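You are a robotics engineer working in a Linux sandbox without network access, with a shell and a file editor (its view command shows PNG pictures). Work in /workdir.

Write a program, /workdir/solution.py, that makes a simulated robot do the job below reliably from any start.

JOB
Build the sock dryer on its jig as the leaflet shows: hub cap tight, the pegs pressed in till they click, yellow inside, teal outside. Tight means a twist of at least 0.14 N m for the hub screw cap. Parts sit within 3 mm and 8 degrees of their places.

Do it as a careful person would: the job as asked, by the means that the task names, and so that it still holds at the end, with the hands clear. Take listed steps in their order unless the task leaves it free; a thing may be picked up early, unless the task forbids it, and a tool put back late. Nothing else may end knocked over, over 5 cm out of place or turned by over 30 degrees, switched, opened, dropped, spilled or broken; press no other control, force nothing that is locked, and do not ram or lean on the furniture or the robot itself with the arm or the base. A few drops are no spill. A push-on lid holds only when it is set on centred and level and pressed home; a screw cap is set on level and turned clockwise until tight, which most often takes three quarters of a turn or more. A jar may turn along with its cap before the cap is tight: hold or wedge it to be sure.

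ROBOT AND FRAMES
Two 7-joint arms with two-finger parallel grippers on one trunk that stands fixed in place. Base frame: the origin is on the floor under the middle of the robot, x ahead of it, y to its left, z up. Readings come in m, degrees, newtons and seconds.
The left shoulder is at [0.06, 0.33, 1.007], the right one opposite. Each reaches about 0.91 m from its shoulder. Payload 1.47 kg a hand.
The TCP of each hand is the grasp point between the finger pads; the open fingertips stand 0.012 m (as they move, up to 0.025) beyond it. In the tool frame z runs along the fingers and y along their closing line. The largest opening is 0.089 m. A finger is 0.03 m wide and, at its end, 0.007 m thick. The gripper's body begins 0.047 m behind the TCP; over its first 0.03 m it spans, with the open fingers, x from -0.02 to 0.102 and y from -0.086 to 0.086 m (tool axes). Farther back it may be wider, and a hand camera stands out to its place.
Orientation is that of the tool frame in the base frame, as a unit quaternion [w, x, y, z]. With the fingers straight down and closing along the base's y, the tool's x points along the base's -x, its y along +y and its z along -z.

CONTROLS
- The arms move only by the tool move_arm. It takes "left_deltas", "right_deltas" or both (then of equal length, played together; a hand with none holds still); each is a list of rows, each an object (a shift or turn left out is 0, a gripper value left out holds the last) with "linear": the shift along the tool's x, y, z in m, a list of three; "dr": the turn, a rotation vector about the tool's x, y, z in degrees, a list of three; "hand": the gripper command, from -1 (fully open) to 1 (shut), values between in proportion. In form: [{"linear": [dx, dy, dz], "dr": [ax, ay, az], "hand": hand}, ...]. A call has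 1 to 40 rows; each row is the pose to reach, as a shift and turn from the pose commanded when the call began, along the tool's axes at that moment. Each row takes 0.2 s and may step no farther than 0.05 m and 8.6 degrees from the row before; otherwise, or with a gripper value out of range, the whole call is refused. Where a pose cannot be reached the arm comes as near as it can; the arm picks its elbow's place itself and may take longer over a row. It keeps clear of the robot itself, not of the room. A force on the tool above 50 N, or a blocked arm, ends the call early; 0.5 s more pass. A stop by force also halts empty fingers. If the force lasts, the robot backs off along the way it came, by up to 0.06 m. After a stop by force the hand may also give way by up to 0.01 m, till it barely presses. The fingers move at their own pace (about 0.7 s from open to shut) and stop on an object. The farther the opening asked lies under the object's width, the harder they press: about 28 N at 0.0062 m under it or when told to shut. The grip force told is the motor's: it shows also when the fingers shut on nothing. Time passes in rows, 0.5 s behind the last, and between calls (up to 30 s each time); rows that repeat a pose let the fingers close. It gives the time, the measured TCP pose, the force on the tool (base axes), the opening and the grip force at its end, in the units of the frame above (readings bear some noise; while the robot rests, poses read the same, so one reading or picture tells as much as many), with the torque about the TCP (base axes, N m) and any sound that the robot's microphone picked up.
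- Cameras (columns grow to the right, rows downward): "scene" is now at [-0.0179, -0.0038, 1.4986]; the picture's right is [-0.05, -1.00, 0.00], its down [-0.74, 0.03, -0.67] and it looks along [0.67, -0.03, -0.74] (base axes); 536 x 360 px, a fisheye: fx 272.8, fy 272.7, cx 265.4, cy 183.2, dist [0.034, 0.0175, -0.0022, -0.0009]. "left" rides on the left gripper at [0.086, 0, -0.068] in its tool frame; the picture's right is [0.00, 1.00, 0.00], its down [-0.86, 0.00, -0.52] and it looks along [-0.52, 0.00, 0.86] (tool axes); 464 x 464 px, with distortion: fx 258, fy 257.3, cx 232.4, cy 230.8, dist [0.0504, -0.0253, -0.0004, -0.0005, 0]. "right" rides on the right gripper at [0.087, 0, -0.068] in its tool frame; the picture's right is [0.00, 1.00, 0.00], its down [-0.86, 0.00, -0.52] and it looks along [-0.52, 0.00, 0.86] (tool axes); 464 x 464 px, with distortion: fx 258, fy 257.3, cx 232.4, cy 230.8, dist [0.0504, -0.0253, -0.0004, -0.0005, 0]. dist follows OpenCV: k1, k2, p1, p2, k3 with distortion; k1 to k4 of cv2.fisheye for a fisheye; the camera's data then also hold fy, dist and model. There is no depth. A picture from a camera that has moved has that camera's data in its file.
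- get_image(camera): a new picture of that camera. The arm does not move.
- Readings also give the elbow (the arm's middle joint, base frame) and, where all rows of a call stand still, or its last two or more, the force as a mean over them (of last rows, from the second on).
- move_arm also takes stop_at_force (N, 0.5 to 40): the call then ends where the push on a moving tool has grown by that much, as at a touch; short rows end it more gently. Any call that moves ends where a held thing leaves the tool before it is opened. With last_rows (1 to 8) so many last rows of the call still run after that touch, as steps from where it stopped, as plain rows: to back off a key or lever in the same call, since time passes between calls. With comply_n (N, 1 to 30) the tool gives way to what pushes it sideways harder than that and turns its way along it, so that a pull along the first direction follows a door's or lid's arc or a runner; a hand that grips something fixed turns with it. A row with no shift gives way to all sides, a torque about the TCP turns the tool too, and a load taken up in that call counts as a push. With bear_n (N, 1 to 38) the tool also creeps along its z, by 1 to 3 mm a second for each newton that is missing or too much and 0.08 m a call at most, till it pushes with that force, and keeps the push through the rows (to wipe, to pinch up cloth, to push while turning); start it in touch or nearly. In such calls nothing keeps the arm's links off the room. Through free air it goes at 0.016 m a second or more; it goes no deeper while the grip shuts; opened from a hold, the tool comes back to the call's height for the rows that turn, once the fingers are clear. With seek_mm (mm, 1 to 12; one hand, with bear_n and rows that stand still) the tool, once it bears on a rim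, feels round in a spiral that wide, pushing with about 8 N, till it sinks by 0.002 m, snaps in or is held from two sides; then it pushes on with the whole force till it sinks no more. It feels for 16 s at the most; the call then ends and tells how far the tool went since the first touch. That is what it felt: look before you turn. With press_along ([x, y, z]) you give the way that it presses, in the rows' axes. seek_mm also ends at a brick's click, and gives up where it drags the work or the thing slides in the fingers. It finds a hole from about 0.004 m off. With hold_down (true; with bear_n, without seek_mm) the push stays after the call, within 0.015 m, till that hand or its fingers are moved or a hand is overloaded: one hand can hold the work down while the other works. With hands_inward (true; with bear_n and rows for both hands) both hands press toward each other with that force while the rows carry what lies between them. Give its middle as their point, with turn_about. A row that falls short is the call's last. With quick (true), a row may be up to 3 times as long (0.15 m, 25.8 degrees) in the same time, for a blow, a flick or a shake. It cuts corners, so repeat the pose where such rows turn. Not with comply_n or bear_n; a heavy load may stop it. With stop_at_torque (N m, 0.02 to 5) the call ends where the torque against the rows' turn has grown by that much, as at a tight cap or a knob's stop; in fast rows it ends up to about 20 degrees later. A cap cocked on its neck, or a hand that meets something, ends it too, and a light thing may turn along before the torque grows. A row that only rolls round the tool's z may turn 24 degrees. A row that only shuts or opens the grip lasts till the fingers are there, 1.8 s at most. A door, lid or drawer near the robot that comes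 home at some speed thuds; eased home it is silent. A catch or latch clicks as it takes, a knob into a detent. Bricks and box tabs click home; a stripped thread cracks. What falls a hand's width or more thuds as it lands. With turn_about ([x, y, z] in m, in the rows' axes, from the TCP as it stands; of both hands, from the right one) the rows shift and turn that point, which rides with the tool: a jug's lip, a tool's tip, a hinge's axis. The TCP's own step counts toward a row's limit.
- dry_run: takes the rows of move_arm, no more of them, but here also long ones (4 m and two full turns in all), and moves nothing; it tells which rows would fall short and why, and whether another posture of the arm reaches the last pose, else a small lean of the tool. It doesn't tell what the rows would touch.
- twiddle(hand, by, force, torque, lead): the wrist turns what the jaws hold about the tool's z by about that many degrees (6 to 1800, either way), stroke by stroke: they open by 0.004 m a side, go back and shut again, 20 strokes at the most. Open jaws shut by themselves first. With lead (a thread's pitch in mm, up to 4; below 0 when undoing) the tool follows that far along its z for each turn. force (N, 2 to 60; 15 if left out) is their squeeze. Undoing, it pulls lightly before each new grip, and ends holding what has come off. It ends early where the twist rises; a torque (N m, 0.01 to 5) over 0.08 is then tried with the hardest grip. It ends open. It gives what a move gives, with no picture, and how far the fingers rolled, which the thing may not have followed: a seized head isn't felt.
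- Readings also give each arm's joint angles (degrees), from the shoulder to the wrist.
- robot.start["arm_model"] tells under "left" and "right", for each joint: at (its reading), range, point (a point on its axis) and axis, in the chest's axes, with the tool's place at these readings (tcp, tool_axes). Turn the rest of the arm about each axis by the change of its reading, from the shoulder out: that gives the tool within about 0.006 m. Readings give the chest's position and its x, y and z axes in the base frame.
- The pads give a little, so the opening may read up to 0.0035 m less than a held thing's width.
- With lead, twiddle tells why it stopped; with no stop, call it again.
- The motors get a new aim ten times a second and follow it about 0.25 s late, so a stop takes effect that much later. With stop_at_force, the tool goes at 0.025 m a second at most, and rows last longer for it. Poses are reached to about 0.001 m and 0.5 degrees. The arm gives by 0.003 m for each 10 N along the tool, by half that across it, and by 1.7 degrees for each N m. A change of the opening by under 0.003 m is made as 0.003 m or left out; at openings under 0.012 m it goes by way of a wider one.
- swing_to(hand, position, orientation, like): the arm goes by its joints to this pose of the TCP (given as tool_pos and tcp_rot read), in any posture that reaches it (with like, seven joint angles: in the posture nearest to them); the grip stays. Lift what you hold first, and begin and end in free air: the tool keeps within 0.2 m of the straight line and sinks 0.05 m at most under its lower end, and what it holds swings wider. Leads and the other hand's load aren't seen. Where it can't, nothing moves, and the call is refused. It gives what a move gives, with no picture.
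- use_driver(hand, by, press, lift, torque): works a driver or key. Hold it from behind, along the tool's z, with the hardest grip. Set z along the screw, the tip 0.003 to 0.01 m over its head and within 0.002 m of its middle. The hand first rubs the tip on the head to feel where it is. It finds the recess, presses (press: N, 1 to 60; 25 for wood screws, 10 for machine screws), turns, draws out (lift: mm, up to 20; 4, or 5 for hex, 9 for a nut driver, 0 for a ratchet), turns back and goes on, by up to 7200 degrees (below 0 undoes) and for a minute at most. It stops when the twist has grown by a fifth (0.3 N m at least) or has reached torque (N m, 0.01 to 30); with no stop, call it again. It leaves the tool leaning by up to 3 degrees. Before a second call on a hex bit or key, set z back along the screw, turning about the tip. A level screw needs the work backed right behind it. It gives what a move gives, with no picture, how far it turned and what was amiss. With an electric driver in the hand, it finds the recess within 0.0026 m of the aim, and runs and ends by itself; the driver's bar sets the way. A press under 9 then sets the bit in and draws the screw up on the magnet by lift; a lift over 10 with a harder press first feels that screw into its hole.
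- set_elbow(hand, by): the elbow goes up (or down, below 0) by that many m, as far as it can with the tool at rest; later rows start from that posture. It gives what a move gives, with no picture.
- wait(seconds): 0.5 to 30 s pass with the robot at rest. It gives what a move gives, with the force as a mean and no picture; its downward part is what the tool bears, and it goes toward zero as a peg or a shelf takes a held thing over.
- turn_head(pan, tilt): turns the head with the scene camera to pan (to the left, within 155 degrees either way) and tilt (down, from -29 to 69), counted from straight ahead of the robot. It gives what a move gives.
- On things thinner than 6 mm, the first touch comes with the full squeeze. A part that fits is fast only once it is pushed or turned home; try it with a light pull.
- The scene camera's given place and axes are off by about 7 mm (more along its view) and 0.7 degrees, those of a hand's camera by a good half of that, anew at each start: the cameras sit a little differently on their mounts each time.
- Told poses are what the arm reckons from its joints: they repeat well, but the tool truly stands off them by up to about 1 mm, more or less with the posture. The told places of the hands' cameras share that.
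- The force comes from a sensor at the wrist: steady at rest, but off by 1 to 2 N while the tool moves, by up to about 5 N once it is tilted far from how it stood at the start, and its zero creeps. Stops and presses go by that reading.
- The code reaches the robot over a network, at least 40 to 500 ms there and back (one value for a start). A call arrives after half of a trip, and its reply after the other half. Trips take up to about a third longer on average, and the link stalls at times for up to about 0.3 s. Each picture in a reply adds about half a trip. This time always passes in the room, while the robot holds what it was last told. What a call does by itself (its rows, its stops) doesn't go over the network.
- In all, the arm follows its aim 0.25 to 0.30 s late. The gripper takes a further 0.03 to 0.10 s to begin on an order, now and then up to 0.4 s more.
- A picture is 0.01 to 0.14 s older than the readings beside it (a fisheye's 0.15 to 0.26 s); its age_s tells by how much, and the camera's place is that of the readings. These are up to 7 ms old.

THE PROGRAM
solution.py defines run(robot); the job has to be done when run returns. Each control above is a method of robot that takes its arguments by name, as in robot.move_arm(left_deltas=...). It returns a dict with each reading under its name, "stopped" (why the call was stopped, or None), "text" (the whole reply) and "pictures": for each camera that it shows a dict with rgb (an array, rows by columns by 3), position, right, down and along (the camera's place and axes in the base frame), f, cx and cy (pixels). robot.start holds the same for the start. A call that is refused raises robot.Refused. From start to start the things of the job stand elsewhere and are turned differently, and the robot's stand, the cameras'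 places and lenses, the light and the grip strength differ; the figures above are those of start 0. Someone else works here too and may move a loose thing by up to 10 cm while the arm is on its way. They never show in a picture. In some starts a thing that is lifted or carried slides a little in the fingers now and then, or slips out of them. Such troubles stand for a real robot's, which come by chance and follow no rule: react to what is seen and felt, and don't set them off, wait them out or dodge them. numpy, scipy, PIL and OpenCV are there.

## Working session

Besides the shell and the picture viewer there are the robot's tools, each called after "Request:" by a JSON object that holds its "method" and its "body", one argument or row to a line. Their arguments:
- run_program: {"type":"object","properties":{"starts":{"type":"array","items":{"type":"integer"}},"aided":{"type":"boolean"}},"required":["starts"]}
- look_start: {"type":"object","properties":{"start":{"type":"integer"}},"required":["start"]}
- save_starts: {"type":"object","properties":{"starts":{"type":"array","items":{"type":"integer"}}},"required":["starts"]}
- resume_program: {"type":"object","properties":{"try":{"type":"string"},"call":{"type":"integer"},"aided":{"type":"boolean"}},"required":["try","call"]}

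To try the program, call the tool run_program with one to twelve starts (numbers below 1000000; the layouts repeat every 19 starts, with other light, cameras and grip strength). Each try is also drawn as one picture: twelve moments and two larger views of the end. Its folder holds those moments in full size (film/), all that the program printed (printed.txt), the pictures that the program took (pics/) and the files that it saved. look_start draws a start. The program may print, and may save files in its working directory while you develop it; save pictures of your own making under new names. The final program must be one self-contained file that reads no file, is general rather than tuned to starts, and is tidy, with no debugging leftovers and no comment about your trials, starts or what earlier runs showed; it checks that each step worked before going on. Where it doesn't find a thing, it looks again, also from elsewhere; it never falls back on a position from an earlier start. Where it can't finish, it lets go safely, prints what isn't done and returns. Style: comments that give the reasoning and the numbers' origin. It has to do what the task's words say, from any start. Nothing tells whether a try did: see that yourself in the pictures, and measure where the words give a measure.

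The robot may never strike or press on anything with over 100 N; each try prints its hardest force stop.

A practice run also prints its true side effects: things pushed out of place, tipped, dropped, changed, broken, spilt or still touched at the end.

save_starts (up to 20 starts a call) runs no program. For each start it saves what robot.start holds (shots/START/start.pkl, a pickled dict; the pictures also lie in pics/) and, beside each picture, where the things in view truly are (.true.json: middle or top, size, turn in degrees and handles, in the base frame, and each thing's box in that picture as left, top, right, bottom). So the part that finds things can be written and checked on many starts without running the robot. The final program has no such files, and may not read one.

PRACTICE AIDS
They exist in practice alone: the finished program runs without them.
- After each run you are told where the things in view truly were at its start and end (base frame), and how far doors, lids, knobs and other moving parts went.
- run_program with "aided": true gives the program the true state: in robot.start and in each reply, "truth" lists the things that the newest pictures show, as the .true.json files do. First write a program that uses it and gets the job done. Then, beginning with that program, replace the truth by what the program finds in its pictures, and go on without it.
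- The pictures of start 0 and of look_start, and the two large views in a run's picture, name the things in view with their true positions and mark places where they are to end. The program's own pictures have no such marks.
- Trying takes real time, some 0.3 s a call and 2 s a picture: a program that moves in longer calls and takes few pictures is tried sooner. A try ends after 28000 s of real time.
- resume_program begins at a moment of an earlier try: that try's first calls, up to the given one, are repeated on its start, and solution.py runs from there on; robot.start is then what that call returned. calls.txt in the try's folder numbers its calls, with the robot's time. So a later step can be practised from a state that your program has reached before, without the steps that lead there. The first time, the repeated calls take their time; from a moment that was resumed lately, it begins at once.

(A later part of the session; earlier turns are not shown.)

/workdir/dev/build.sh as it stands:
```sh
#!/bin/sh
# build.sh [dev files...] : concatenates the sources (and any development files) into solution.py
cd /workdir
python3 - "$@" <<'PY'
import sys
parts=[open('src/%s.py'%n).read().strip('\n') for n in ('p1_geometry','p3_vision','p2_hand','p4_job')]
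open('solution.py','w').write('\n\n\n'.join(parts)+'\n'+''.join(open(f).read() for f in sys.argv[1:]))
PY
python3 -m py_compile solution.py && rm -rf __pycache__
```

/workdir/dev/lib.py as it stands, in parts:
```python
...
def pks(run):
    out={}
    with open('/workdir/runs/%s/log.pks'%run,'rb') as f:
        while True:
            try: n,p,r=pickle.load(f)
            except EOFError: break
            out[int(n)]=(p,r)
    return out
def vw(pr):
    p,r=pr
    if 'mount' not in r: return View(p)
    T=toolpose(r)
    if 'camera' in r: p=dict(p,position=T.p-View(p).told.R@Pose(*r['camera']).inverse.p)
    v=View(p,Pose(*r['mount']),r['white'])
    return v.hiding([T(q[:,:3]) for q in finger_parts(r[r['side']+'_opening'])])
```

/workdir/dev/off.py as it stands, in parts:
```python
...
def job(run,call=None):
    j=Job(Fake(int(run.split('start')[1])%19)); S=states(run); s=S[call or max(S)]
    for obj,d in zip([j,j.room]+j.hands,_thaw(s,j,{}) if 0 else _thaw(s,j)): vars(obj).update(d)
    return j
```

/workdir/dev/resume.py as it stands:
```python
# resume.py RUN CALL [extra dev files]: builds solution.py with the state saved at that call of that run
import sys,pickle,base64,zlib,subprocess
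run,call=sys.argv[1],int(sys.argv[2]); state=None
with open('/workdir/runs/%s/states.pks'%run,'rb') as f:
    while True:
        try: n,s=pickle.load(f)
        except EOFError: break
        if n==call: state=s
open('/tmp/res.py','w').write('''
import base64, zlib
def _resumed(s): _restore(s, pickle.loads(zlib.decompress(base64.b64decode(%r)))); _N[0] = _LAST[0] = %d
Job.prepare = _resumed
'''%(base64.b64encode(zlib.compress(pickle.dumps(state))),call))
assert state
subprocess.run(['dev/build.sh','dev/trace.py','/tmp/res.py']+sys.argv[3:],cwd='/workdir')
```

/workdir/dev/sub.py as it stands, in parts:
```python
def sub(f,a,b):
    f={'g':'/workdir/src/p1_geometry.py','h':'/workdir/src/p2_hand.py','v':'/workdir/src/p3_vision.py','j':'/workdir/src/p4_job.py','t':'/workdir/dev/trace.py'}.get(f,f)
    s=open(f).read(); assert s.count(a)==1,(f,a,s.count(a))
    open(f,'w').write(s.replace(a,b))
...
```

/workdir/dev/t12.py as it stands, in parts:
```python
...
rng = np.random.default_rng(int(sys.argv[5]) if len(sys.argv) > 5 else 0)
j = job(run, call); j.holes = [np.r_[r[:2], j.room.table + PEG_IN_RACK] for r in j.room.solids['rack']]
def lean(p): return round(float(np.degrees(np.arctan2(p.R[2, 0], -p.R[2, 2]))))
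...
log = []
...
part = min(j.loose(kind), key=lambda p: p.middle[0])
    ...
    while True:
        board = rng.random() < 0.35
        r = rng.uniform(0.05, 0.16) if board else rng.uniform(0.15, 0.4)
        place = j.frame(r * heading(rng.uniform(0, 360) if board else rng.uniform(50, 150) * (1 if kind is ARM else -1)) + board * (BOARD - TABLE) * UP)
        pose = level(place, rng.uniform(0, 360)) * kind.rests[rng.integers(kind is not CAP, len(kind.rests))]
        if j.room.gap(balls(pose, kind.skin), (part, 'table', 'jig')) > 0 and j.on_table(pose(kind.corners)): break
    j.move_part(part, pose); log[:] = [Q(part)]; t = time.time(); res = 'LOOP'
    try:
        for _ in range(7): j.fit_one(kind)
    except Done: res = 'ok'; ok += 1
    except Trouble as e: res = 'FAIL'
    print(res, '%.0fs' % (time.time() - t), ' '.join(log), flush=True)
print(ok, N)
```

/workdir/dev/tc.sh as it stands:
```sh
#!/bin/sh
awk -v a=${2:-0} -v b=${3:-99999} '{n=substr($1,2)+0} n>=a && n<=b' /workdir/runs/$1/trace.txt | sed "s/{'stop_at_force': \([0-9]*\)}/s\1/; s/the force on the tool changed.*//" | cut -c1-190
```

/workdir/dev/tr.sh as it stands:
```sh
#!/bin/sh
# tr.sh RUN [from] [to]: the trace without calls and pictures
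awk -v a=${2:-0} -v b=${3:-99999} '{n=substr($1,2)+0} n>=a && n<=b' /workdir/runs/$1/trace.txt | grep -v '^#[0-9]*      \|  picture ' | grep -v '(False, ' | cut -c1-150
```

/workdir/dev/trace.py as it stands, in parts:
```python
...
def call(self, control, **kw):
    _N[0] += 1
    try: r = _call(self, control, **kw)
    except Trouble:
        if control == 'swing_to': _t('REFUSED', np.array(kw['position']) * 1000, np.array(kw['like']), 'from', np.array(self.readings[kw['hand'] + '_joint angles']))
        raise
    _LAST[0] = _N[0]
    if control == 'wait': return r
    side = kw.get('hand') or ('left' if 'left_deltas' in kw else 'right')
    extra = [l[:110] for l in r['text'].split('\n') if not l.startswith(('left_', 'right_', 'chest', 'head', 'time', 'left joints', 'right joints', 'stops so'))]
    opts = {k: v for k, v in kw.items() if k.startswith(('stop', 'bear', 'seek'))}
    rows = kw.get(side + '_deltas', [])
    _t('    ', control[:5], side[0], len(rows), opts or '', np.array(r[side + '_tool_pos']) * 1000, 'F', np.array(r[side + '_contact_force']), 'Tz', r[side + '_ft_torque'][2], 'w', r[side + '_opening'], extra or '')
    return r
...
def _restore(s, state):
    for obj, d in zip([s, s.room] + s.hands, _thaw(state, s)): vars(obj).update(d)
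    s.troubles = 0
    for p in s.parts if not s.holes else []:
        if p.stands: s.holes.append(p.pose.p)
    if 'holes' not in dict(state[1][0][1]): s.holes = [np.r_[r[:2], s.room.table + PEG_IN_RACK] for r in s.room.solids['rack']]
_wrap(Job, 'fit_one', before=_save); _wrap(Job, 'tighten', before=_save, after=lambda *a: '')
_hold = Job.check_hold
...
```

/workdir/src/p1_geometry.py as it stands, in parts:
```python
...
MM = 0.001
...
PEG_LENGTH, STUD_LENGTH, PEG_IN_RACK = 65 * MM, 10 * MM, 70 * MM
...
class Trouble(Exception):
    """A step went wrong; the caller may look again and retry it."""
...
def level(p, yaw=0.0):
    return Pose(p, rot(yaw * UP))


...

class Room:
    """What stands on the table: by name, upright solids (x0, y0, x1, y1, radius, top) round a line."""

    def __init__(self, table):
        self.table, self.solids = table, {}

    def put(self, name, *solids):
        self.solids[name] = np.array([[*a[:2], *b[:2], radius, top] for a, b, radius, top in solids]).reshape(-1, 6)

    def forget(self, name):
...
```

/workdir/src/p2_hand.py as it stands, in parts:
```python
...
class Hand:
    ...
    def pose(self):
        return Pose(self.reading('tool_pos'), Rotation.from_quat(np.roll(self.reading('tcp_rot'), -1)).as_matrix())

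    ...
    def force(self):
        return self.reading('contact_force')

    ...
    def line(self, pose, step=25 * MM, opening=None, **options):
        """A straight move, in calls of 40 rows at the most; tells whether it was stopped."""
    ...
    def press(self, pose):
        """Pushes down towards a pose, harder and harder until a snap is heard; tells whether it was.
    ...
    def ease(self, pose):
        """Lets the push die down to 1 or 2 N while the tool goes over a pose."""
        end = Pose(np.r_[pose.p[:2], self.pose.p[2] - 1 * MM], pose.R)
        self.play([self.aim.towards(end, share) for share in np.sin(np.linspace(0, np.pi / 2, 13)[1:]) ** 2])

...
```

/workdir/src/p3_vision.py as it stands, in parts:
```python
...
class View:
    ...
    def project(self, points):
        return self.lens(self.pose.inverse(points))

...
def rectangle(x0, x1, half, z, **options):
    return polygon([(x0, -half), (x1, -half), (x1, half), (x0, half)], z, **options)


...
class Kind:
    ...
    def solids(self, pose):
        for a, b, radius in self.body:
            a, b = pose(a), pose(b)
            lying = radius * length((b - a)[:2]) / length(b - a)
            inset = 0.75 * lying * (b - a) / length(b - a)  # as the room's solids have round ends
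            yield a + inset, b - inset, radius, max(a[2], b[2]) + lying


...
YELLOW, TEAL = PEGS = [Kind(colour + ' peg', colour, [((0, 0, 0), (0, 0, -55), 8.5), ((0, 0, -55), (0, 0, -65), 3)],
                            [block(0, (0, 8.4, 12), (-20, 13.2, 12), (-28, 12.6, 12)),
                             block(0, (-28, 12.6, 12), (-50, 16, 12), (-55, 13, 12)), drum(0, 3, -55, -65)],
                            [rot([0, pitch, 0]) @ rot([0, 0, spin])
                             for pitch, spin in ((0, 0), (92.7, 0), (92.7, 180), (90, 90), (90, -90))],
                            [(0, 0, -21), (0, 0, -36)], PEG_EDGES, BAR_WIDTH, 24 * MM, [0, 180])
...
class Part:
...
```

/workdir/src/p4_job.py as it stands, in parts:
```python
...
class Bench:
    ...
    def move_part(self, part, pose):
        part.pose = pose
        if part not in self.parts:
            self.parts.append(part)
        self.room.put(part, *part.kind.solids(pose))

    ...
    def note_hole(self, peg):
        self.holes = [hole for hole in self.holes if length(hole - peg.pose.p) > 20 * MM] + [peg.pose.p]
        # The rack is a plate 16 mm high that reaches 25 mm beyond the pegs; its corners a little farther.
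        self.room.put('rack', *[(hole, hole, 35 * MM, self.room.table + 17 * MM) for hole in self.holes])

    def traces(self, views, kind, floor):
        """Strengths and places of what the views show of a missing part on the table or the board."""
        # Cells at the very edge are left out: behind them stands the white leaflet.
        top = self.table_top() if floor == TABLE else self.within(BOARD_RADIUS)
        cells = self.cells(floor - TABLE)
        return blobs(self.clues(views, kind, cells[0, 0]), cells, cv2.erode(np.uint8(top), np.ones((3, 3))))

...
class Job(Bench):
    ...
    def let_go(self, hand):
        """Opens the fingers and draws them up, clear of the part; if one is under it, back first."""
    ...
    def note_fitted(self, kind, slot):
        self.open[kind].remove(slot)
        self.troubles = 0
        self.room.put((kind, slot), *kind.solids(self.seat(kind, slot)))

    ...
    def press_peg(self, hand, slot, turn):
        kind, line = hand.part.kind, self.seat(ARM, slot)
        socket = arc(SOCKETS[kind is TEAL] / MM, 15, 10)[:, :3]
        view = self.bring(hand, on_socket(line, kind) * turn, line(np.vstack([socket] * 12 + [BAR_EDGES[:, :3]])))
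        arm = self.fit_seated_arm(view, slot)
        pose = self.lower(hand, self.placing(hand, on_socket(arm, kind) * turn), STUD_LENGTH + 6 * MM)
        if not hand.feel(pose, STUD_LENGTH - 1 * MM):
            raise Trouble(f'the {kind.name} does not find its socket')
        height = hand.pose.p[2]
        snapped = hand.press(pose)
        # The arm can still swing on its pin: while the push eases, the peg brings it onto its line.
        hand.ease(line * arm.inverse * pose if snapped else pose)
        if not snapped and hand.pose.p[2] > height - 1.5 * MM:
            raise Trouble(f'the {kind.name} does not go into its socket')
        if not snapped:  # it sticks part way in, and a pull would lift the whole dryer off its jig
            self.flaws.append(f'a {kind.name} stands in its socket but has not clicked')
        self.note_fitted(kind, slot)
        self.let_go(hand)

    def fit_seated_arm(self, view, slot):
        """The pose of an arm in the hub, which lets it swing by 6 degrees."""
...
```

View /tmp/v.png

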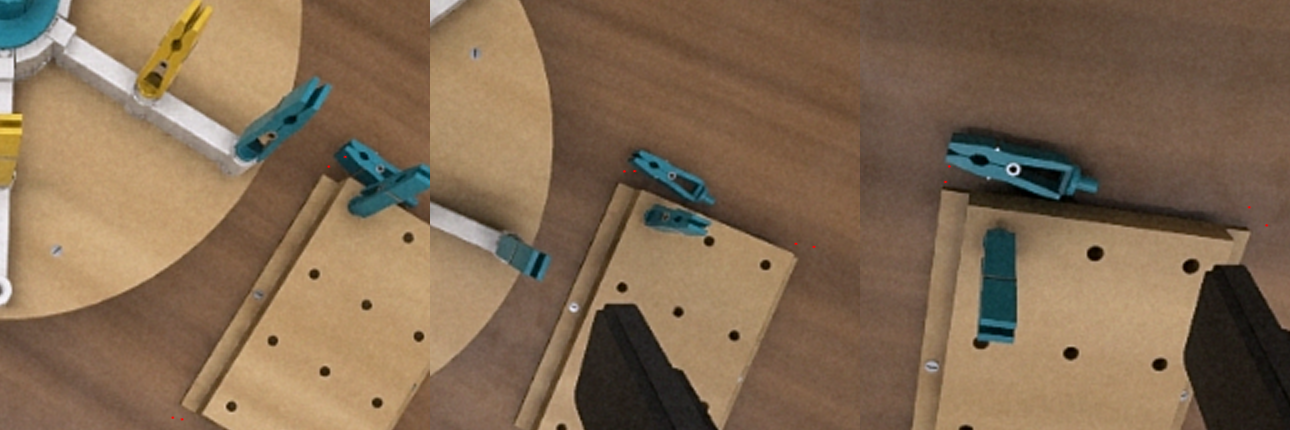

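```bash
cd /workdir && python3 - <<'EOF'
exec(open('/workdir/dev/lib.py').read())
L=pks('046_start79'); V={}
for n in (772,775,793):
    v=vw(L[n]); u=np.int32(v.project(np.array([0.78,-0.26,0.74]))*2); u=np.clip(u,215,928-215); V[n]=(v,u-215)
def tri(obs,z=None):
    f=lambda p: np.concatenate([V[n][0].project(np.r_[p[:2],z if z else p[2]]*MM)-((np.array(q)+V[n][1]+0.5)/2-0.5) for n,q in obs.items()])
    r=least_squares(f,[780,-260,740]); return np.r_[r.x[:2],z or r.x[2]].round(1), round(np.abs(r.fun).max(),1)
print('top far left',tri({793:(107,207),775:(207,192),772:(347,177)}))
print('top far right',tri({793:(372,240),775:(365,254)}))
print('flange far left',tri({793:(83,191),775:(189,183),772:(322,175)}))
print('flange far right',tri({793:(390,231)},734))
print('flange near left',tri({772:(183,405)},734)); print('top near left',tri({772:(203,412)},745))
print('hole',tri({793:(235,253),775:(279,241),772:(408,238)}))
EOF
```

```text
top far left (array([ 779.8, -212.7,  744.3]), np.float64(1.2))
top far right (array([ 781.6, -325.9,  746. ]), np.float64(0.9))
flange far left (array([ 780.6, -201.8,  733.7]), np.float64(0.3))
flange far right (array([ 781.2, -338.9,  734. ]), np.float64(0.0))
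flange near left (array([ 589.9, -203.4,  734. ]), np.float64(0.0))
top near left (array([ 590.9, -213.7,  745. ]), np.float64(0.0))
hole (array([ 766.4, -270.3,  745.2]), np.float64(0.2))
```

```bash
cd /workdir && python3 - <<'EOF'
p='src/p4_job.py'
s=open(p).read()
old=s[s.index("        # The rack is a plate 16 mm high"):s.index("    def traces(")]
new='''        middle, sides, yaw = cv2.minAreaRect(np.float32(self.holes)[:, :2] / MM)
        frame, halves = level(np.r_[middle, 0] * MM, yaw), np.array(sides) / 2 * MM
        # The rack's plate is 15 mm high and reaches 15 mm beyond the holes; its low flanges reach 11 mm farther.
        self.room.put('rack', *slab(frame, *halves + 16 * MM, 4 * MM, self.room.table + 16 * MM),
                      *slab(frame, *halves + 28 * MM, 12 * MM, self.room.table + 5 * MM))

'''
s=s.replace(old,new)
open(p,'w').write(s)
p='src/p1_geometry.py'
s=open(p).read()
s=s.replace('''class Room:
''','''def slab(frame, half_x, half_y, radius, top):
    """Solids for a Room that lie side by side and fill a rectangle."""
    return [(frame([radius - half_x, y, 0]), frame([half_x - radius, y, 0]), radius, top)
            for y in np.linspace(radius - half_y, half_y - radius, int(1.4 * half_y / radius) + 1)]


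class Room:
''')
open(p,'w').write(s)
s=open('dev/t12.py').read()
s=s.replace("j = job(run, call); j.holes = [np.r_[r[:2], j.room.table + PEG_IN_RACK] for r in j.room.solids['rack']]","j = job(run, call); j.note_hole(Part(TEAL, level(j.holes[0])))")
a=s.index("        board = rng.random()"); b=s.index("        pose = level(place")
s=s[:a]+"""        place = np.r_[np.mean(j.holes, 0)[:2] + rng.uniform(-1, 1, 2) * [0.16, 0.13], j.room.table]
        if (np.abs(place[:2] - np.mean(j.holes, 0)[:2]) < [0.08, 0.04]).all(): place[2] += 0.0162
"""+s[b:]
s=s.replace("for _ in range(7)","for _ in range(14)").replace("print(res, '%.0fs' % (time.time() - t), ' '.join(log), flush=True)","print(res, '%.0fs' % (time.time() - t), len(log) // 2, ' '.join(log[:1] + log[1:][-2 * (res != 'ok'):][:2 * (res != 'ok')]), flush=True)")
s=s.replace("    j.move_part(part, pose); log[:]","    if i == 0 and call == 831: pose = part.pose\n    j.move_part(part, pose); log[:]")
open('dev/t16.py','w').write(s)
EOF
nproc; (timeout 550 python3 dev/t16.py 046_start79 831 t 14 0 > /tmp/a0 2>&1 &  timeout 550 python3 dev/t16.py 046_start79 582 t 14 1 > /tmp/a1 2>&1 & wait); cat /tmp/a0; tail -3 /tmp/a1; grep STATE runs/046_start79/trace.txt | awk '{print $4,$5}' | tr '\n' ' '
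```

```text
2
ok 21s 3 [ 797 -238  736] r3/-98
ok 18s 3 [ 526 -177  736] r4/-168
ok 7s 2 [ 648 -141  736] r3/173
ok 4s 2 [ 544 -313  736] r4/-126
ok 13s 3 [ 827 -305  737] r1/-142
ok 9s 2 [ 726 -159  737] r2/-21
ok 26s 3 [ 844 -153  736] r4/-14
ok 11s 3 [ 835 -396  737] r1/131
ok 13s 3 [ 831 -361  736] r4/170
ok 14s 3 [ 810 -186  737] r2/-7
ok 43s 5 [ 782 -160  737] r1/-84
ok 4s 2 [ 755 -396  737] r1/93
ok 12s 3 [ 822 -383  736] r3/123
ok 6s 2 [ 547 -310  736] r4/-25
14 14
    j = job(run, call); j.note_hole(Part(TEAL, level(j.holes[0])))
  File "<string>", line 20, in job
KeyError: 582
61 arm 84 arm 109 arm 133 arm 148 arm 171 arm 186 arm 209 arm 224 arm 246 cap 270 t=403 349 yellow 386 yellow 424 yellow 461 yellow 492 yellow 525 yellow 566 yellow 599 teal 631 teal 666 teal 701 teal 733 teal 796 teal 831 teal 882 teal 933 teal 984 teal 1035 teal 1086 teal 
```

```bash
cd /workdir && python3 - <<'EOF'
s=open('dev/trace.py').read()
s=s.replace("    except Trouble:\n        if control == 'swing_to'","    except Trouble:\n        _N[0] -= 1\n        if control == 'swing_to'")
s=s.replace("    for p in s.parts if not s.holes else []:\n        if p.stands: s.holes.append(p.pose.p)\n    if 'holes' not in dict(state[1][0][1]): s.holes = [np.r_[r[:2], s.room.table + PEG_IN_RACK] for r in s.room.solids['rack']]\n","    if s.holes: s.note_hole(Part(TEAL, level(s.holes[0])))\n")
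open('dev/trace.py','w').write(s)
EOF
(timeout 570 python3 dev/t16.py 046_start79 461 y 14 2 > /tmp/a0 2>&1 &  timeout 570 python3 dev/t16.py 046_start79 631 t 14 1 > /tmp/a1 2>&1 & wait); grep -v '^ok' /tmp/a0 /tmp/a1; grep -c '^ok' /tmp/a0 /tmp/a1; grep -n REFUSED runs/046_start79/trace.txt | cut -c1-20; python3 dev/resume.py 046_start79 831
```

```text
/tmp/a0:14 14
/tmp/a1:LOOP 112s 7 [ 799 -176  737] r2/136 slide [ 829 -202  737] r2/136 slide [ 836 -220  737] r2/136
/tmp/a1:13 14
/tmp/a0:14
/tmp/a1:13
419:#364 REFUSED [66
420:#365 REFUSED [ 6
```

Request:
{"method": "resume_program", "body": {
  "try": "046_start79",
  "call": 829
}}

```text
start 79: the program ran to its end; ended at 1759 s after 304 calls; force stops 0; side effects: none; picture: runs/048_start79/film.png
truly, at the start (base frame, m): sock dryer arm middle [0.518, 0.362, 0.739], turned 90.0 degrees; sock dryer arm middle [0.604, 0.374, 0.739], turned 100.0 degrees; sock dryer arm middle [0.668, 0.343, 0.739], turned 89.0 degrees; sock dryer arm middle [0.718, 0.367, 0.739], turned 94.0 degrees; sock dryer arm middle [0.775, 0.346, 0.739], turned 101.0 degrees; sock dryer arm middle [0.842, 0.27, 0.739], turned 100.0 degrees; yellow sock peg middle [0.604, -0.228, 0.767], turned 0.0 degrees; teal sock peg middle [0.712, -0.228, 0.767], turned 0.0 degrees; yellow sock peg middle [0.604, -0.27, 0.767], turned 0.0 degrees; teal sock peg middle [0.712, -0.27, 0.767], turned 0.0 degrees; yellow sock peg middle [0.604, -0.312, 0.767], turned 0.0 degrees; teal sock peg middle [0.712, -0.312, 0.767], turned 0.0 degrees; yellow sock peg middle [0.658, -0.228, 0.767], turned 0.0 degrees; teal sock peg middle [0.766, -0.228, 0.767], turned 0.0 degrees; yellow sock peg middle [0.658, -0.27, 0.767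], turned 0.0 degrees; teal sock peg middle [0.766, -0.27, 0.767], turned 0.0 degrees
truly, at the end (base frame, m): sock dryer arm middle [0.632, -0.012, 0.817], turned -153.0 degrees; sock dryer arm middle [0.634, 0.074, 0.817], turned 150.0 degrees; sock dryer arm middle [0.711, -0.06, 0.817], turned -90.0 degrees; sock dryer arm middle [0.789, 0.075, 0.817], turned 30.0 degrees; sock dryer arm middle [0.71, 0.119, 0.817], turned 91.0 degrees; sock dryer arm middle [0.79, -0.013, 0.817], turned -27.0 degrees; yellow sock peg middle [0.791, 0.076, 0.846], turned 32.0 degrees; teal sock peg middle [0.845, -0.048, 0.856], turned -30.0 degrees; yellow sock peg middle [0.71, 0.122, 0.846], turned 91.0 degrees; teal sock peg middle [0.708, 0.185, 0.846], turned 91.0 degrees; yellow sock peg middle [0.63, -0.014, 0.846], turned 26.0 degrees; teal sock peg middle [0.583, 0.037, 0.814], turned 86.0 degrees; yellow sock peg middle [0.636, -0.34, 0.747], turned -177.0 degrees; teal sock peg middle [0.731, -0.387, 0.736], turned -55.0 degrees; yellow sock peg middle [0.712, -0.063, 0.847], turned 92.0 degrees; teal sock peg middle [0.577, 0.106, 0.846], turned 150.0 degrees
Looking again, as the teal peg is not where it was.
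Looking again, as the right hand was stopped in a swing.
The sock dryer is built.
```

```bash
cd /workdir && dev/tr.sh 048_start79 | grep -E 'TROUBLE|survey|examine|slide |set_down|SWING|press' | sed -E 's/array//g; s/ +/ /g' | cut -c1-140 | head -30; grep -B3 -A1 'stopped in a swing' runs/048_start79/trace.txt | cut -c1-220 | head -8; grep -c 'swing gap' runs/048_start79/trace.txt; grep -c REFUSED runs/048_start79/trace.txt
```

```text
#831 slide ('[ 803. -201.7 736. ]/171.9', ([ -0., -180., 0.]), 'tilt 12 yaw 7')
#838 measure TROUBLE the teal peg is not where it was
#838 slide TROUBLE the teal peg is not where it was
#838 fit_one TROUBLE the teal peg is not where it was
#868 survey -> 
#923 examine -> (([ 518.5, -173.4, 730. ]), 'teal peg [ 519.8 -173. 737.4] rest1 yaw 110')
#932 set_down ('teal peg [ 659.1 -313.4 763.5] rest0 yaw 40', 'right', -15, 78, 0.0119)
#933 lower TROUBLE the right hand was stopped in a swing
#933 set_down TROUBLE the right hand was stopped in a swing
#933 relay TROUBLE the right hand was stopped in a swing
#933 fit_one TROUBLE the right hand was stopped in a swing
#963 survey -> 
#1018 examine -> (([ 518.3, -168.4, 730. ]), 'teal peg [ 519.6 -171.1 737.4] rest1 yaw 133')
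#1027 set_down ('teal peg [ 659.1 -313.4 763.5] rest0 yaw 40', 'right', -15, 78, 0.0119)
#1125 press -> (True, 'dz 0.8', ([-1.5, 0.9, 11.5]))
#932 set_down ('teal peg [ 659.1 -313.4  763.5] rest0 yaw 40', 'right', -15, 78, 0.0119)
#933      swing r 0  [ 522.9 -191.   786.8] F [-0.2  0.4 -0.4] Tz 0.0 w 0.0 ['stopped (right hand): the held thing left the tool; the commanded pose is now the measured one']
#933   swing gap 23 [ 12  20   0 122  23  40  64] [ 11  19   0 124  23  38  60] off 104 stray 0 sag 0 dt 1.4
#933 lower TROUBLE the right hand was stopped in a swing
#933 set_down TROUBLE the right hand was stopped in a swing
#933 relay TROUBLE the right hand was stopped in a swing
#933 fit_one TROUBLE the right hand was stopped in a swing
#934      move_ r 2  [ 523.  -189.7  787.4] F [-0.1  0.3 -0.3] Tz 0.0 w 0.0119 
80
0
```

```bash
cd /workdir && grep -h 'touch ->' runs/046_start*/trace.txt runs/037_start*/trace.txt -A1 | grep -A1 'touch' | awk '/touch/{t=$4} /move_ . 1  /{print t}' | sort -n | awk '{a[NR]=$1} END{print NR, a[1],a[2],a[3],a[5],a[int(NR/2)],a[NR-2],a[NR]}'; python3 - <<'EOF'
p='src/p4_job.py'
s=open(p).read()
old=s[s.index("        height = hand.pose.p[2]\n        snapped"):s.index("        self.note_fitted(kind, slot)\n        self.let_go(hand)\n\n    def fit_seated_arm")]
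new='''        height, rest = hand.pose.p[2], hand.force[2]
        snapped = hand.press(pose)
        stuck = hand.force[2] - rest > 15 and hand.pose.p[2] < height - 1.5 * MM
        # The arm can still swing on its pin: while the push eases, the peg brings it onto its line.
        hand.ease(line * arm.inverse * pose if snapped else pose)
        if not snapped and not stuck:
            raise Trouble(f'the {kind.name} does not go into its socket')
        if not snapped:  # it sticks part way in, and a pull would lift the whole dryer off its jig
            self.flaws.append(f'a {kind.name} stands in its socket but has not clicked')
'''
s=s.replace(old,new)
open(p,'w').write(s)
EOF
dev/build.sh dev/trace.py
```

```text
269 -3.9 -0.1 0.2 0.4 7.2 9.0 10.4
```

Request:
{"method": "run_program", "body": {
  "starts": [86,87,88,89,90,91,101],
  "aided": false
}}

```text
start 86: the program ran to its end; ended at 1230 s after 842 calls; force stops 0; side effects: none; picture: runs/049_start86/film.png
truly, at the start (base frame, m): sock dryer arm middle [0.509, 0.247, 0.739], turned 93.0 degrees; sock dryer arm middle [0.597, 0.317, 0.739], turned 81.0 degrees; sock dryer arm middle [0.662, 0.347, 0.739], turned 79.0 degrees; sock dryer arm middle [0.72, 0.311, 0.739], turned 88.0 degrees; sock dryer arm middle [0.765, 0.347, 0.739], turned 86.0 degrees; sock dryer arm middle [0.859, 0.297, 0.739], turned 89.0 degrees; yellow sock peg middle [0.604, -0.228, 0.767], turned 0.0 degrees; teal sock peg middle [0.712, -0.228, 0.767], turned 0.0 degrees; yellow sock peg middle [0.604, -0.27, 0.767], turned 0.0 degrees; teal sock peg middle [0.712, -0.27, 0.767], turned 0.0 degrees; yellow sock peg middle [0.604, -0.312, 0.767], turned 0.0 degrees; teal sock peg middle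 [0.712, -0.312, 0.767], turned 0.0 degrees; yellow sock peg middle [0.658, -0.228, 0.767], turned 0.0 degrees; teal sock peg middle [0.766, -0.228, 0.767], turned 0.0 degrees; yellow sock peg middle [0.658, -0.27, 0.767], turned 0.0 degrees; teal sock peg middle [0.766, -0.27, 0.767], turned 0.0 degrees
truly, at the end (base frame, m): sock dryer arm middle [0.71, -0.059, 0.817], turned -91.0 degrees; sock dryer arm middle [0.789, 0.076, 0.817], turned 30.0 degrees; sock dryer arm middle [0.789, -0.014, 0.817], turned -30.0 degrees; sock dryer arm middle [0.71, 0.121, 0.817], turned 91.0 degrees; sock dryer arm middle [0.633, -0.014, 0.817], turned -150.0 degrees; sock dryer arm middle [0.633, 0.075, 0.817], turned 151.0 degrees; yellow sock peg middle [0.791, 0.077, 0.846], turned 29.0 degrees; teal sock peg middle [0.845, 0.109, 0.846], turned 30.0 degrees; yellow sock peg middle [0.791, -0.016, 0.846], turned -31.0 degrees; teal sock peg middle [0.845, -0.047, 0.846], turned -31.0 degrees; yellow sock peg middle [0.71, 0.123, 0.846], turned 91.0 degrees; teal sock peg middle [0.708, 0.186, 0.846], turned 91.0 degrees; yellow sock peg middle [0.631, -0.015, 0.847], turned 32.0 degrees; teal sock peg middle [0.577, -0.047, 0.846], turned 30.0 degrees; yellow sock peg middle [0.631, 0.076, 0.846], turned -28.0 degrees; teal sock peg middle [0.576, 0.107, 0.846], turned -29.0 degrees
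The sock dryer is built.

start 87: the program ran to its end; ended at 1339 s after 828 calls; force stops 0; side effects: none; picture: runs/049_start87/film.png
truly, at the start (base frame, m): sock dryer arm middle [0.54, 0.319, 0.739], turned 65.0 degrees; sock dryer arm middle [0.622, 0.315, 0.739], turned 98.0 degrees; sock dryer arm middle [0.677, 0.375, 0.739], turned 92.0 degrees; sock dryer arm middle [0.716, 0.369, 0.739], turned 93.0 degrees; sock dryer arm middle [0.773, 0.353, 0.739], turned 97.0 degrees; sock dryer arm middle [0.833, 0.372, 0.739], turned 99.0 degrees; yellow sock peg middle [0.604, -0.228, 0.767], turned 0.0 degrees; teal sock peg middle [0.712, -0.228, 0.767], turned 0.0 degrees; yellow sock peg middle [0.604, -0.27, 0.767], turned 0.0 degrees; teal sock peg middle [0.712, -0.27, 0.767], turned 0.0 degrees; yellow sock peg middle [0.604, -0.312, 0.767], turned 0.0 degrees; teal sock peg middle [0.712, -0.312, 0.767], turned 0.0 degrees; yellow sock peg middle [0.658, -0.228, 0.767], turned 0.0 degrees; teal sock peg middle [0.766, -0.228, 0.767], turned 0.0 degrees; yellow sock peg middle [0.658, -0.27, 0.767], turned 0.0 degrees; teal sock peg middle [0.766, -0.27, 0.767], turned 0.0 degrees
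truly, at the end (base frame, m): sock dryer arm middle [0.71, -0.059, 0.817], turned -90.0 degrees; sock dryer arm middle [0.788, 0.076, 0.817], turned 30.0 degrees; sock dryer arm middle [0.788, -0.014, 0.817], turned -31.0 degrees; sock dryer arm middle [0.709, 0.12, 0.817], turned 91.0 degrees; sock dryer arm middle [0.633, -0.015, 0.817], turned -150.0 degrees; sock dryer arm middle [0.632, 0.075, 0.817], turned 151.0 degrees; yellow sock peg middle [0.79, 0.077, 0.846], turned 31.0 degrees; teal sock peg middle [0.845, 0.108, 0.846], turned 29.0 degrees; yellow sock peg middle [0.79, -0.015, 0.846], turned -30.0 degrees; teal sock peg middle [0.844, -0.048, 0.846], turned -31.0 degrees; yellow sock peg middle [0.709, 0.123, 0.846], turned 91.0 degrees; teal sock peg middle [0.708, 0.186, 0.846], turned 91.0 degrees; yellow sock peg middle [0.631, -0.016, 0.846], turned 30.0 degrees; teal sock peg middle [0.577, -0.048, 0.846], turned 30.0 degrees; yellow sock peg middle [0.63, 0.076, 0.846], turned -29.0 degrees; teal sock peg middle [0.575, 0.107, 0.846], turned -29.0 degrees
The sock dryer is built.

start 88: the program ran to its end; ended at 1389 s after 892 calls; force stops 0; side effects: none; picture: runs/049_start88/film.png
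truly, at the start (base frame, m): sock dryer arm middle [0.529, 0.213, 0.739], turned 110.0 degrees; sock dryer arm middle [0.595, 0.379, 0.739], turned 89.0 degrees; sock dryer arm middle [0.659, 0.295, 0.739], turned 97.0 degrees; sock dryer arm middle [0.712, 0.372, 0.739], turned 92.0 degrees; sock dryer arm middle [0.752, 0.307, 0.739], turned 86.0 degrees; sock dryer arm middle [0.892, 0.311, 0.739], turned 88.0 degrees; yellow sock peg middle [0.604, -0.228, 0.767], turned 0.0 degrees; teal sock peg middle [0.712, -0.228, 0.767], turned 0.0 degrees; yellow sock peg middle [0.604, -0.27, 0.767], turned 0.0 degrees; teal sock peg middle [0.712, -0.27, 0.767], turned 0.0 degrees; yellow sock peg middle [0.604, -0.312, 0.767], turned 0.0 degrees; teal sock peg middle [0.712, -0.312, 0.767], turned 0.0 degrees; yellow sock peg middle [0.658, -0.228, 0.767], turned 0.0 degrees; teal sock peg middle [0.766, -0.228, 0.767], turned 0.0 degrees; yellow sock peg middle [0.658, -0.27, 0.767], turned 0.0 degrees; teal sock peg middle [0.766, -0.27, 0.767], turned 0.0 degrees
truly, at the end (base frame, m): sock dryer arm middle [0.788, -0.014, 0.817], turned -31.0 degrees; sock dryer arm middle [0.71, -0.058, 0.817], turned -90.0 degrees; sock dryer arm middle [0.71, 0.122, 0.817], turned 90.0 degrees; sock dryer arm middle [0.788, 0.077, 0.817], turned 30.0 degrees; sock dryer arm middle [0.634, -0.013, 0.817], turned -149.0 degrees; sock dryer arm middle [0.633, 0.076, 0.817], turned 151.0 degrees; yellow sock peg middle [0.79, 0.078, 0.846], turned 30.0 degrees; teal sock peg middle [0.845, 0.11, 0.846], turned 30.0 degrees; yellow sock peg middle [0.79, -0.015, 0.846], turned -30.0 degrees; teal sock peg middle [0.844, -0.047, 0.846], turned -32.0 degrees; yellow sock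 peg middle [0.71, 0.124, 0.846], turned 91.0 degrees; teal sock peg middle [0.71, 0.187, 0.846], turned 89.0 degrees; yellow sock peg middle [0.632, -0.014, 0.846], turned 30.0 degrees; teal sock peg middle [0.578, -0.046, 0.846], turned 30.0 degrees; yellow sock peg middle [0.631, 0.077, 0.846], turned -29.0 degrees; teal sock peg middle [0.576, 0.108, 0.846], turned -29.0 degrees
Looking again, as the arm is not where it was.
The sock dryer is built.

start 89: the program ran to its end; ended at 1302 s after 911 calls; force stops 0; side effects: none; picture: runs/049_start89/film.png
truly, at the start (base frame, m): sock dryer arm middle [0.53, 0.351, 0.739], turned 96.0 degrees; sock dryer arm middle [0.62, 0.365, 0.739], turned 98.0 degrees; sock dryer arm middle [0.668, 0.367, 0.739], turned 86.0 degrees; sock dryer arm middle [0.724, 0.369, 0.739], turned 90.0 degrees; sock dryer arm middle [0.776, 0.336, 0.739], turned 90.0 degrees; sock dryer arm middle [0.896, 0.335, 0.739], turned 114.0 degrees; yellow sock peg middle [0.604, -0.228, 0.767], turned 0.0 degrees; teal sock peg middle [0.712, -0.228, 0.767], turned 0.0 degrees; yellow sock peg middle [0.604, -0.27, 0.767], turned 0.0 degrees; teal sock peg middle [0.712, -0.27, 0.767], turned 0.0 degrees; yellow sock peg middle [0.604, -0.312, 0.767], turned 0.0 degrees; teal sock peg middle [0.712, -0.312, 0.767], turned 0.0 degrees; yellow sock peg middle [0.658, -0.228, 0.767], turned 0.0 degrees; teal sock peg middle [0.766, -0.228, 0.767], turned 0.0 degrees; yellow sock peg middle [0.658, -0.27, 0.767], turned 0.0 degrees; teal sock peg middle [0.766, -0.27, 0.767], turned 0.0 degrees
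truly, at the end (base frame, m): sock dryer arm middle [0.71, -0.059, 0.817], turned -91.0 degrees; sock dryer arm middle [0.789, -0.015, 0.817], turned -31.0 degrees; sock dryer arm middle [0.633, -0.014, 0.817], turned -150.0 degrees; sock dryer arm middle [0.789, 0.075, 0.817], turned 30.0 degrees; sock dryer arm middle [0.71, 0.12, 0.817], turned 91.0 degrees; sock dryer arm middle [0.633, 0.075, 0.817], turned 151.0 degrees; yellow sock peg middle [0.791, 0.076, 0.846], turned 29.0 degrees; teal sock peg middle [0.845, 0.108, 0.846], turned 29.0 degrees; yellow sock peg middle [0.791, -0.016, 0.846], turned -31.0 degrees; teal sock peg middle [0.845, -0.048, 0.846], turned -31.0 degrees; yellow sock peg middle [0.71, 0.122, 0.846], turned 91.0 degrees; teal sock peg middle [0.71, 0.185, 0.846], turned 90.0 degrees; yellow sock peg middle [0.631, -0.015, 0.846], turned 31.0 degrees; teal sock peg middle [0.576, -0.046, 0.846], turned 30.0 degrees; yellow sock peg middle [0.631, 0.076, 0.846], turned -29.0 degrees; teal sock peg middle [0.576, 0.107, 0.846], turned -29.0 degrees
Looking again, as the arm is not where it was.
The sock dryer is built.

start 90: the program ran to its end; ended at 1374 s after 865 calls; force stops 0; side effects: none; picture: runs/049_start90/film.png
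truly, at the start (base frame, m): sock dryer arm middle [0.546, 0.2, 0.739], turned 97.0 degrees; sock dryer arm middle [0.594, 0.366, 0.739], turned 99.0 degrees; sock dryer arm middle [0.668, 0.281, 0.739], turned 89.0 degrees; sock dryer arm middle [0.714, 0.323, 0.739], turned 90.0 degrees; sock dryer arm middle [0.779, 0.266, 0.739], turned 86.0 degrees; sock dryer arm middle [0.855, 0.29, 0.739], turned 84.0 degrees; yellow sock peg middle [0.604, -0.228, 0.767], turned 0.0 degrees; teal sock peg middle [0.712, -0.228, 0.767], turned 0.0 degrees; yellow sock peg middle [0.604, -0.27, 0.767], turned 0.0 degrees; teal sock peg middle [0.712, -0.27, 0.767], turned 0.0 degrees; yellow sock peg middle [0.604, -0.312, 0.767], turned 0.0 degrees; teal sock peg middle [0.712, -0.312, 0.767], turned 0.0 degrees; yellow sock peg middle [0.658, -0.228, 0.767], turned 0.0 degrees; teal sock peg middle [0.766, -0.228, 0.767], turned 0.0 degrees; yellow sock peg middle [0.658, -0.27, 0.767], turned 0.0 degrees; teal sock peg middle [0.766, -0.27, 0.767], turned 0.0 degrees
truly, at the end (base frame, m): sock dryer arm middle [0.71, 0.119, 0.817], turned 90.0 degrees; sock dryer arm middle [0.71, -0.06, 0.817], turned -91.0 degrees; sock dryer arm middle [0.633, -0.016, 0.817], turned -150.0 degrees; sock dryer arm middle [0.788, 0.074, 0.817], turned 30.0 degrees; sock dryer arm middle [0.788, -0.015, 0.817], turned -30.0 degrees; sock dryer arm middle [0.633, 0.074, 0.817], turned 150.0 degrees; yellow sock peg middle [0.79, 0.075, 0.846], turned 30.0 degrees; teal sock peg middle [0.845, 0.107, 0.846], turned 29.0 degrees; yellow sock peg middle [0.79, -0.016, 0.846], turned -31.0 degrees; teal sock peg middle [0.844, -0.048, 0.846], turned -31.0 degrees; yellow sock peg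 middle [0.71, 0.121, 0.846], turned 90.0 degrees; teal sock peg middle [0.71, 0.184, 0.846], turned 90.0 degrees; yellow sock peg middle [0.631, -0.017, 0.846], turned 30.0 degrees; teal sock peg middle [0.576, -0.048, 0.846], turned 30.0 degrees; yellow sock peg middle [0.631, 0.075, 0.846], turned -29.0 degrees; teal sock peg middle [0.576, 0.106, 0.846], turned -29.0 degrees
The sock dryer is built.

start 91: the program ran to its end; ended at 1395 s after 916 calls; force stops 0; side effects: none; picture: runs/049_start91/film.png
truly, at the start (base frame, m): sock dryer arm middle [0.519, 0.296, 0.739], turned 83.0 degrees; sock dryer arm middle [0.614, 0.36, 0.739], turned 83.0 degrees; sock dryer arm middle [0.663, 0.255, 0.739], turned 89.0 degrees; sock dryer arm middle [0.717, 0.365, 0.739], turned 99.0 degrees; sock dryer arm middle [0.774, 0.281, 0.739], turned 85.0 degrees; sock dryer arm middle [0.898, 0.257, 0.739], turned 77.0 degrees; yellow sock peg middle [0.604, -0.228, 0.767], turned 0.0 degrees; teal sock peg middle [0.712, -0.228, 0.767], turned 0.0 degrees; yellow sock peg middle [0.604, -0.27, 0.767], turned 0.0 degrees; teal sock peg middle [0.712, -0.27, 0.767], turned 0.0 degrees; yellow sock peg middle [0.604, -0.312, 0.767], turned 0.0 degrees; teal sock peg middle [0.712, -0.312, 0.767], turned 0.0 degrees; yellow sock peg middle [0.658, -0.228, 0.767], turned 0.0 degrees; teal sock peg middle [0.766, -0.228, 0.767], turned 0.0 degrees; yellow sock peg middle [0.658, -0.27, 0.767], turned 0.0 degrees; teal sock peg middle [0.766, -0.27, 0.767], turned 0.0 degrees
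truly, at the end (base frame, m): sock dryer arm middle [0.71, -0.06, 0.817], turned -90.0 degrees; sock dryer arm middle [0.788, 0.075, 0.817], turned 30.0 degrees; sock dryer arm middle [0.632, -0.015, 0.817], turned -150.0 degrees; sock dryer arm middle [0.788, -0.015, 0.817], turned -30.0 degrees; sock dryer arm middle [0.71, 0.12, 0.817], turned 90.0 degrees; sock dryer arm middle [0.632, 0.075, 0.817], turned 150.0 degrees; yellow sock peg middle [0.79, 0.076, 0.846], turned 29.0 degrees; teal sock peg middle [0.845, 0.107, 0.846], turned 29.0 degrees; yellow sock peg middle [0.79, -0.016, 0.846], turned -31.0 degrees; teal sock peg middle [0.844, -0.048, 0.846], turned -31.0 degrees; yellow sock peg middle [0.71, 0.122, 0.846], turned 90.0 degrees; teal sock peg middle [0.709, 0.185, 0.846], turned 90.0 degrees; yellow sock peg middle [0.63, -0.016, 0.846], turned 30.0 degrees; teal sock peg middle [0.576, -0.048, 0.846], turned 31.0 degrees; yellow sock peg middle [0.63, 0.076, 0.846], turned -29.0 degrees; teal sock peg middle [0.576, 0.107, 0.846], turned -30.0 degrees
Looking again, as the arm is not where it was.
The sock dryer is built.

start 101: the program ran to its end; ended at 1762 s after 1219 calls; force stops 0; side effects: none; picture: runs/049_start101/film.png
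truly, at the start (base frame, m): sock dryer arm middle [0.175, 0.586, 0.739], turned 114.0 degrees; sock dryer arm middle [0.232, 0.65, 0.739], turned 136.0 degrees; sock dryer arm middle [0.286, 0.663, 0.739], turned 130.0 degrees; sock dryer arm middle [0.267, 0.752, 0.739], turned 135.0 degrees; sock dryer arm middle [0.365, 0.722, 0.739], turned 140.0 degrees; sock dryer arm middle [0.476, 0.791, 0.739], turned 139.0 degrees; yellow sock peg middle [0.588, 0.266, 0.767], turned 45.0 degrees; teal sock peg middle [0.665, 0.342, 0.767], turned 45.0 degrees; yellow sock peg middle [0.618, 0.236, 0.767], turned 45.0 degrees; teal sock peg middle [0.694, 0.313, 0.767], turned 45.0 degrees; yellow sock peg middle [0.648, 0.206, 0.767], turned 45.0 degrees; teal sock peg middle [0.724, 0.283, 0.767], turned 45.0 degrees; yellow sock peg middle [0.626, 0.304, 0.767], turned 45.0 degrees; teal sock peg middle [0.703, 0.38, 0.767], turned 45.0 degrees; yellow sock peg middle [0.656, 0.274, 0.767], turned 45.0 degrees; teal sock peg middle [0.733, 0.351, 0.767], turned 45.0 degrees
truly, at the end (base frame, m): sock dryer arm middle [0.458, 0.437, 0.817], turned -106.0 degrees; sock dryer arm middle [0.417, 0.587, 0.817], turned 136.0 degrees; sock dryer arm middle [0.395, 0.5, 0.817], turned -165.0 degrees; sock dryer arm middle [0.544, 0.46, 0.817], turned -46.0 degrees; sock dryer arm middle [0.568, 0.547, 0.817], turned 15.0 degrees; sock dryer arm middle [0.504, 0.61, 0.817], turned 75.0 degrees; yellow sock peg middle [0.416, 0.588, 0.846], turned -43.0 degrees; teal sock peg middle [0.371, 0.632, 0.846], turned -44.0 degrees; yellow sock peg middle [0.457, 0.435, 0.846], turned 74.0 degrees; teal sock peg middle [0.44, 0.374, 0.846], turned 74.0 degrees; yellow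 sock peg middle [0.393, 0.5, 0.846], turned 15.0 degrees; teal sock peg middle [0.521, 0.673, 0.846], turned 76.0 degrees; yellow sock peg middle [0.546, 0.458, 0.846], turned -46.0 degrees; teal sock peg middle [0.566, 0.406, 0.737], turned 12.0 degrees; yellow sock peg middle [0.505, 0.612, 0.846], turned 75.0 degrees; teal sock peg middle [0.59, 0.414, 0.846], turned -46.0 degrees
Looking again, as the left hand was stopped in a swing.
Looking again, as no teal peg is in sight.
Looking again, as no teal peg is in sight.
Looking again, as no teal peg is in sight.
Looking again, as no teal peg is in sight.
Looking again, as no teal peg is in sight.
Giving up, as no teal peg is in sight.
Not done: 1 x teal peg still to be fitted.
```

```bash
cd /workdir && grep -h 'SWING' runs/049_start*/trace.txt | cut -c1-150 | head; grep -c REFUSED runs/049_start*/trace.txt | sed 's/.*start//; s/.trace.txt//' | tr '\n' ' '; n=$(grep -m1 'held thing left' runs/049_start101/trace.txt | sed 's/#\([0-9]*\).*/\1/'); echo; dev/tc.sh 049_start101 $((n-9)) $((n+1)) | grep -v 'picture\|swing gap' | sed 's/ F \[[^]]*\] Tz [-0-9.]*//' | cut -c1-150; dev/tr.sh 049_start101 $n $((n+130)) | grep -E 'survey|examine|spot_fallen|plan' | sed 's/array//g' | cut -c1-130 | head -12
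```

```text
101:0 86:0 87:0 88:0 89:0 90:0 91:0 
#648   fit [-0.7 -0.  -0.6  0.   0.   0.2] 0.94 1.00
#648 measure -> (True, '[703.  380.5 799.3]/44.9')
#649      move_ l 1  [702.8 380.5 834.3] w 0.024 
#650      move_ l 9 s6 [702.6 380.4 793.7] w 0.024 
#651      move_ l 2  [702.6 380.5 793.9] w 0.0119 
#652      move_ l 6 s6 [703.1 380.5 822.4] w 0.0119 
#654 hold [0. 0. 0.] [0. 0. 0.]
#655      move_ l 2  [702.4 380.1 866.3] w 0.0119 
#656      swing l 0  [615.9 381.6 906.7] w 0.0 ['heard: thud', 'stopped (left hand): the held thing left the tool; the commanded pose is now the measu
#656 fit_one TROUBLE the left hand was stopped in a swing
#657      move_ l 2  [617.  381.  906.4] w 0.0119 
#683 survey -> t t t
#721 spot_fallen 5 0.52 0.45 3s
#721 examine -> (([578.1, 407.2, 729.9]), False)
#734 spot_fallen 3 1.00 0.07 1s
#734 examine -> (([769.3, 740.8, 729.9]), False)
#734 plan -> ('teal peg', 'left', '[723.5 283.7 800.1]/45.1', 'slot 75', 'yaw 45', 'lean', 6, 0)
#770 plan -> ('teal peg', 'left', '[732.4 351.  799.8]/45.6', 'slot -45', 'yaw 46', 'lean', 0, 0)
```

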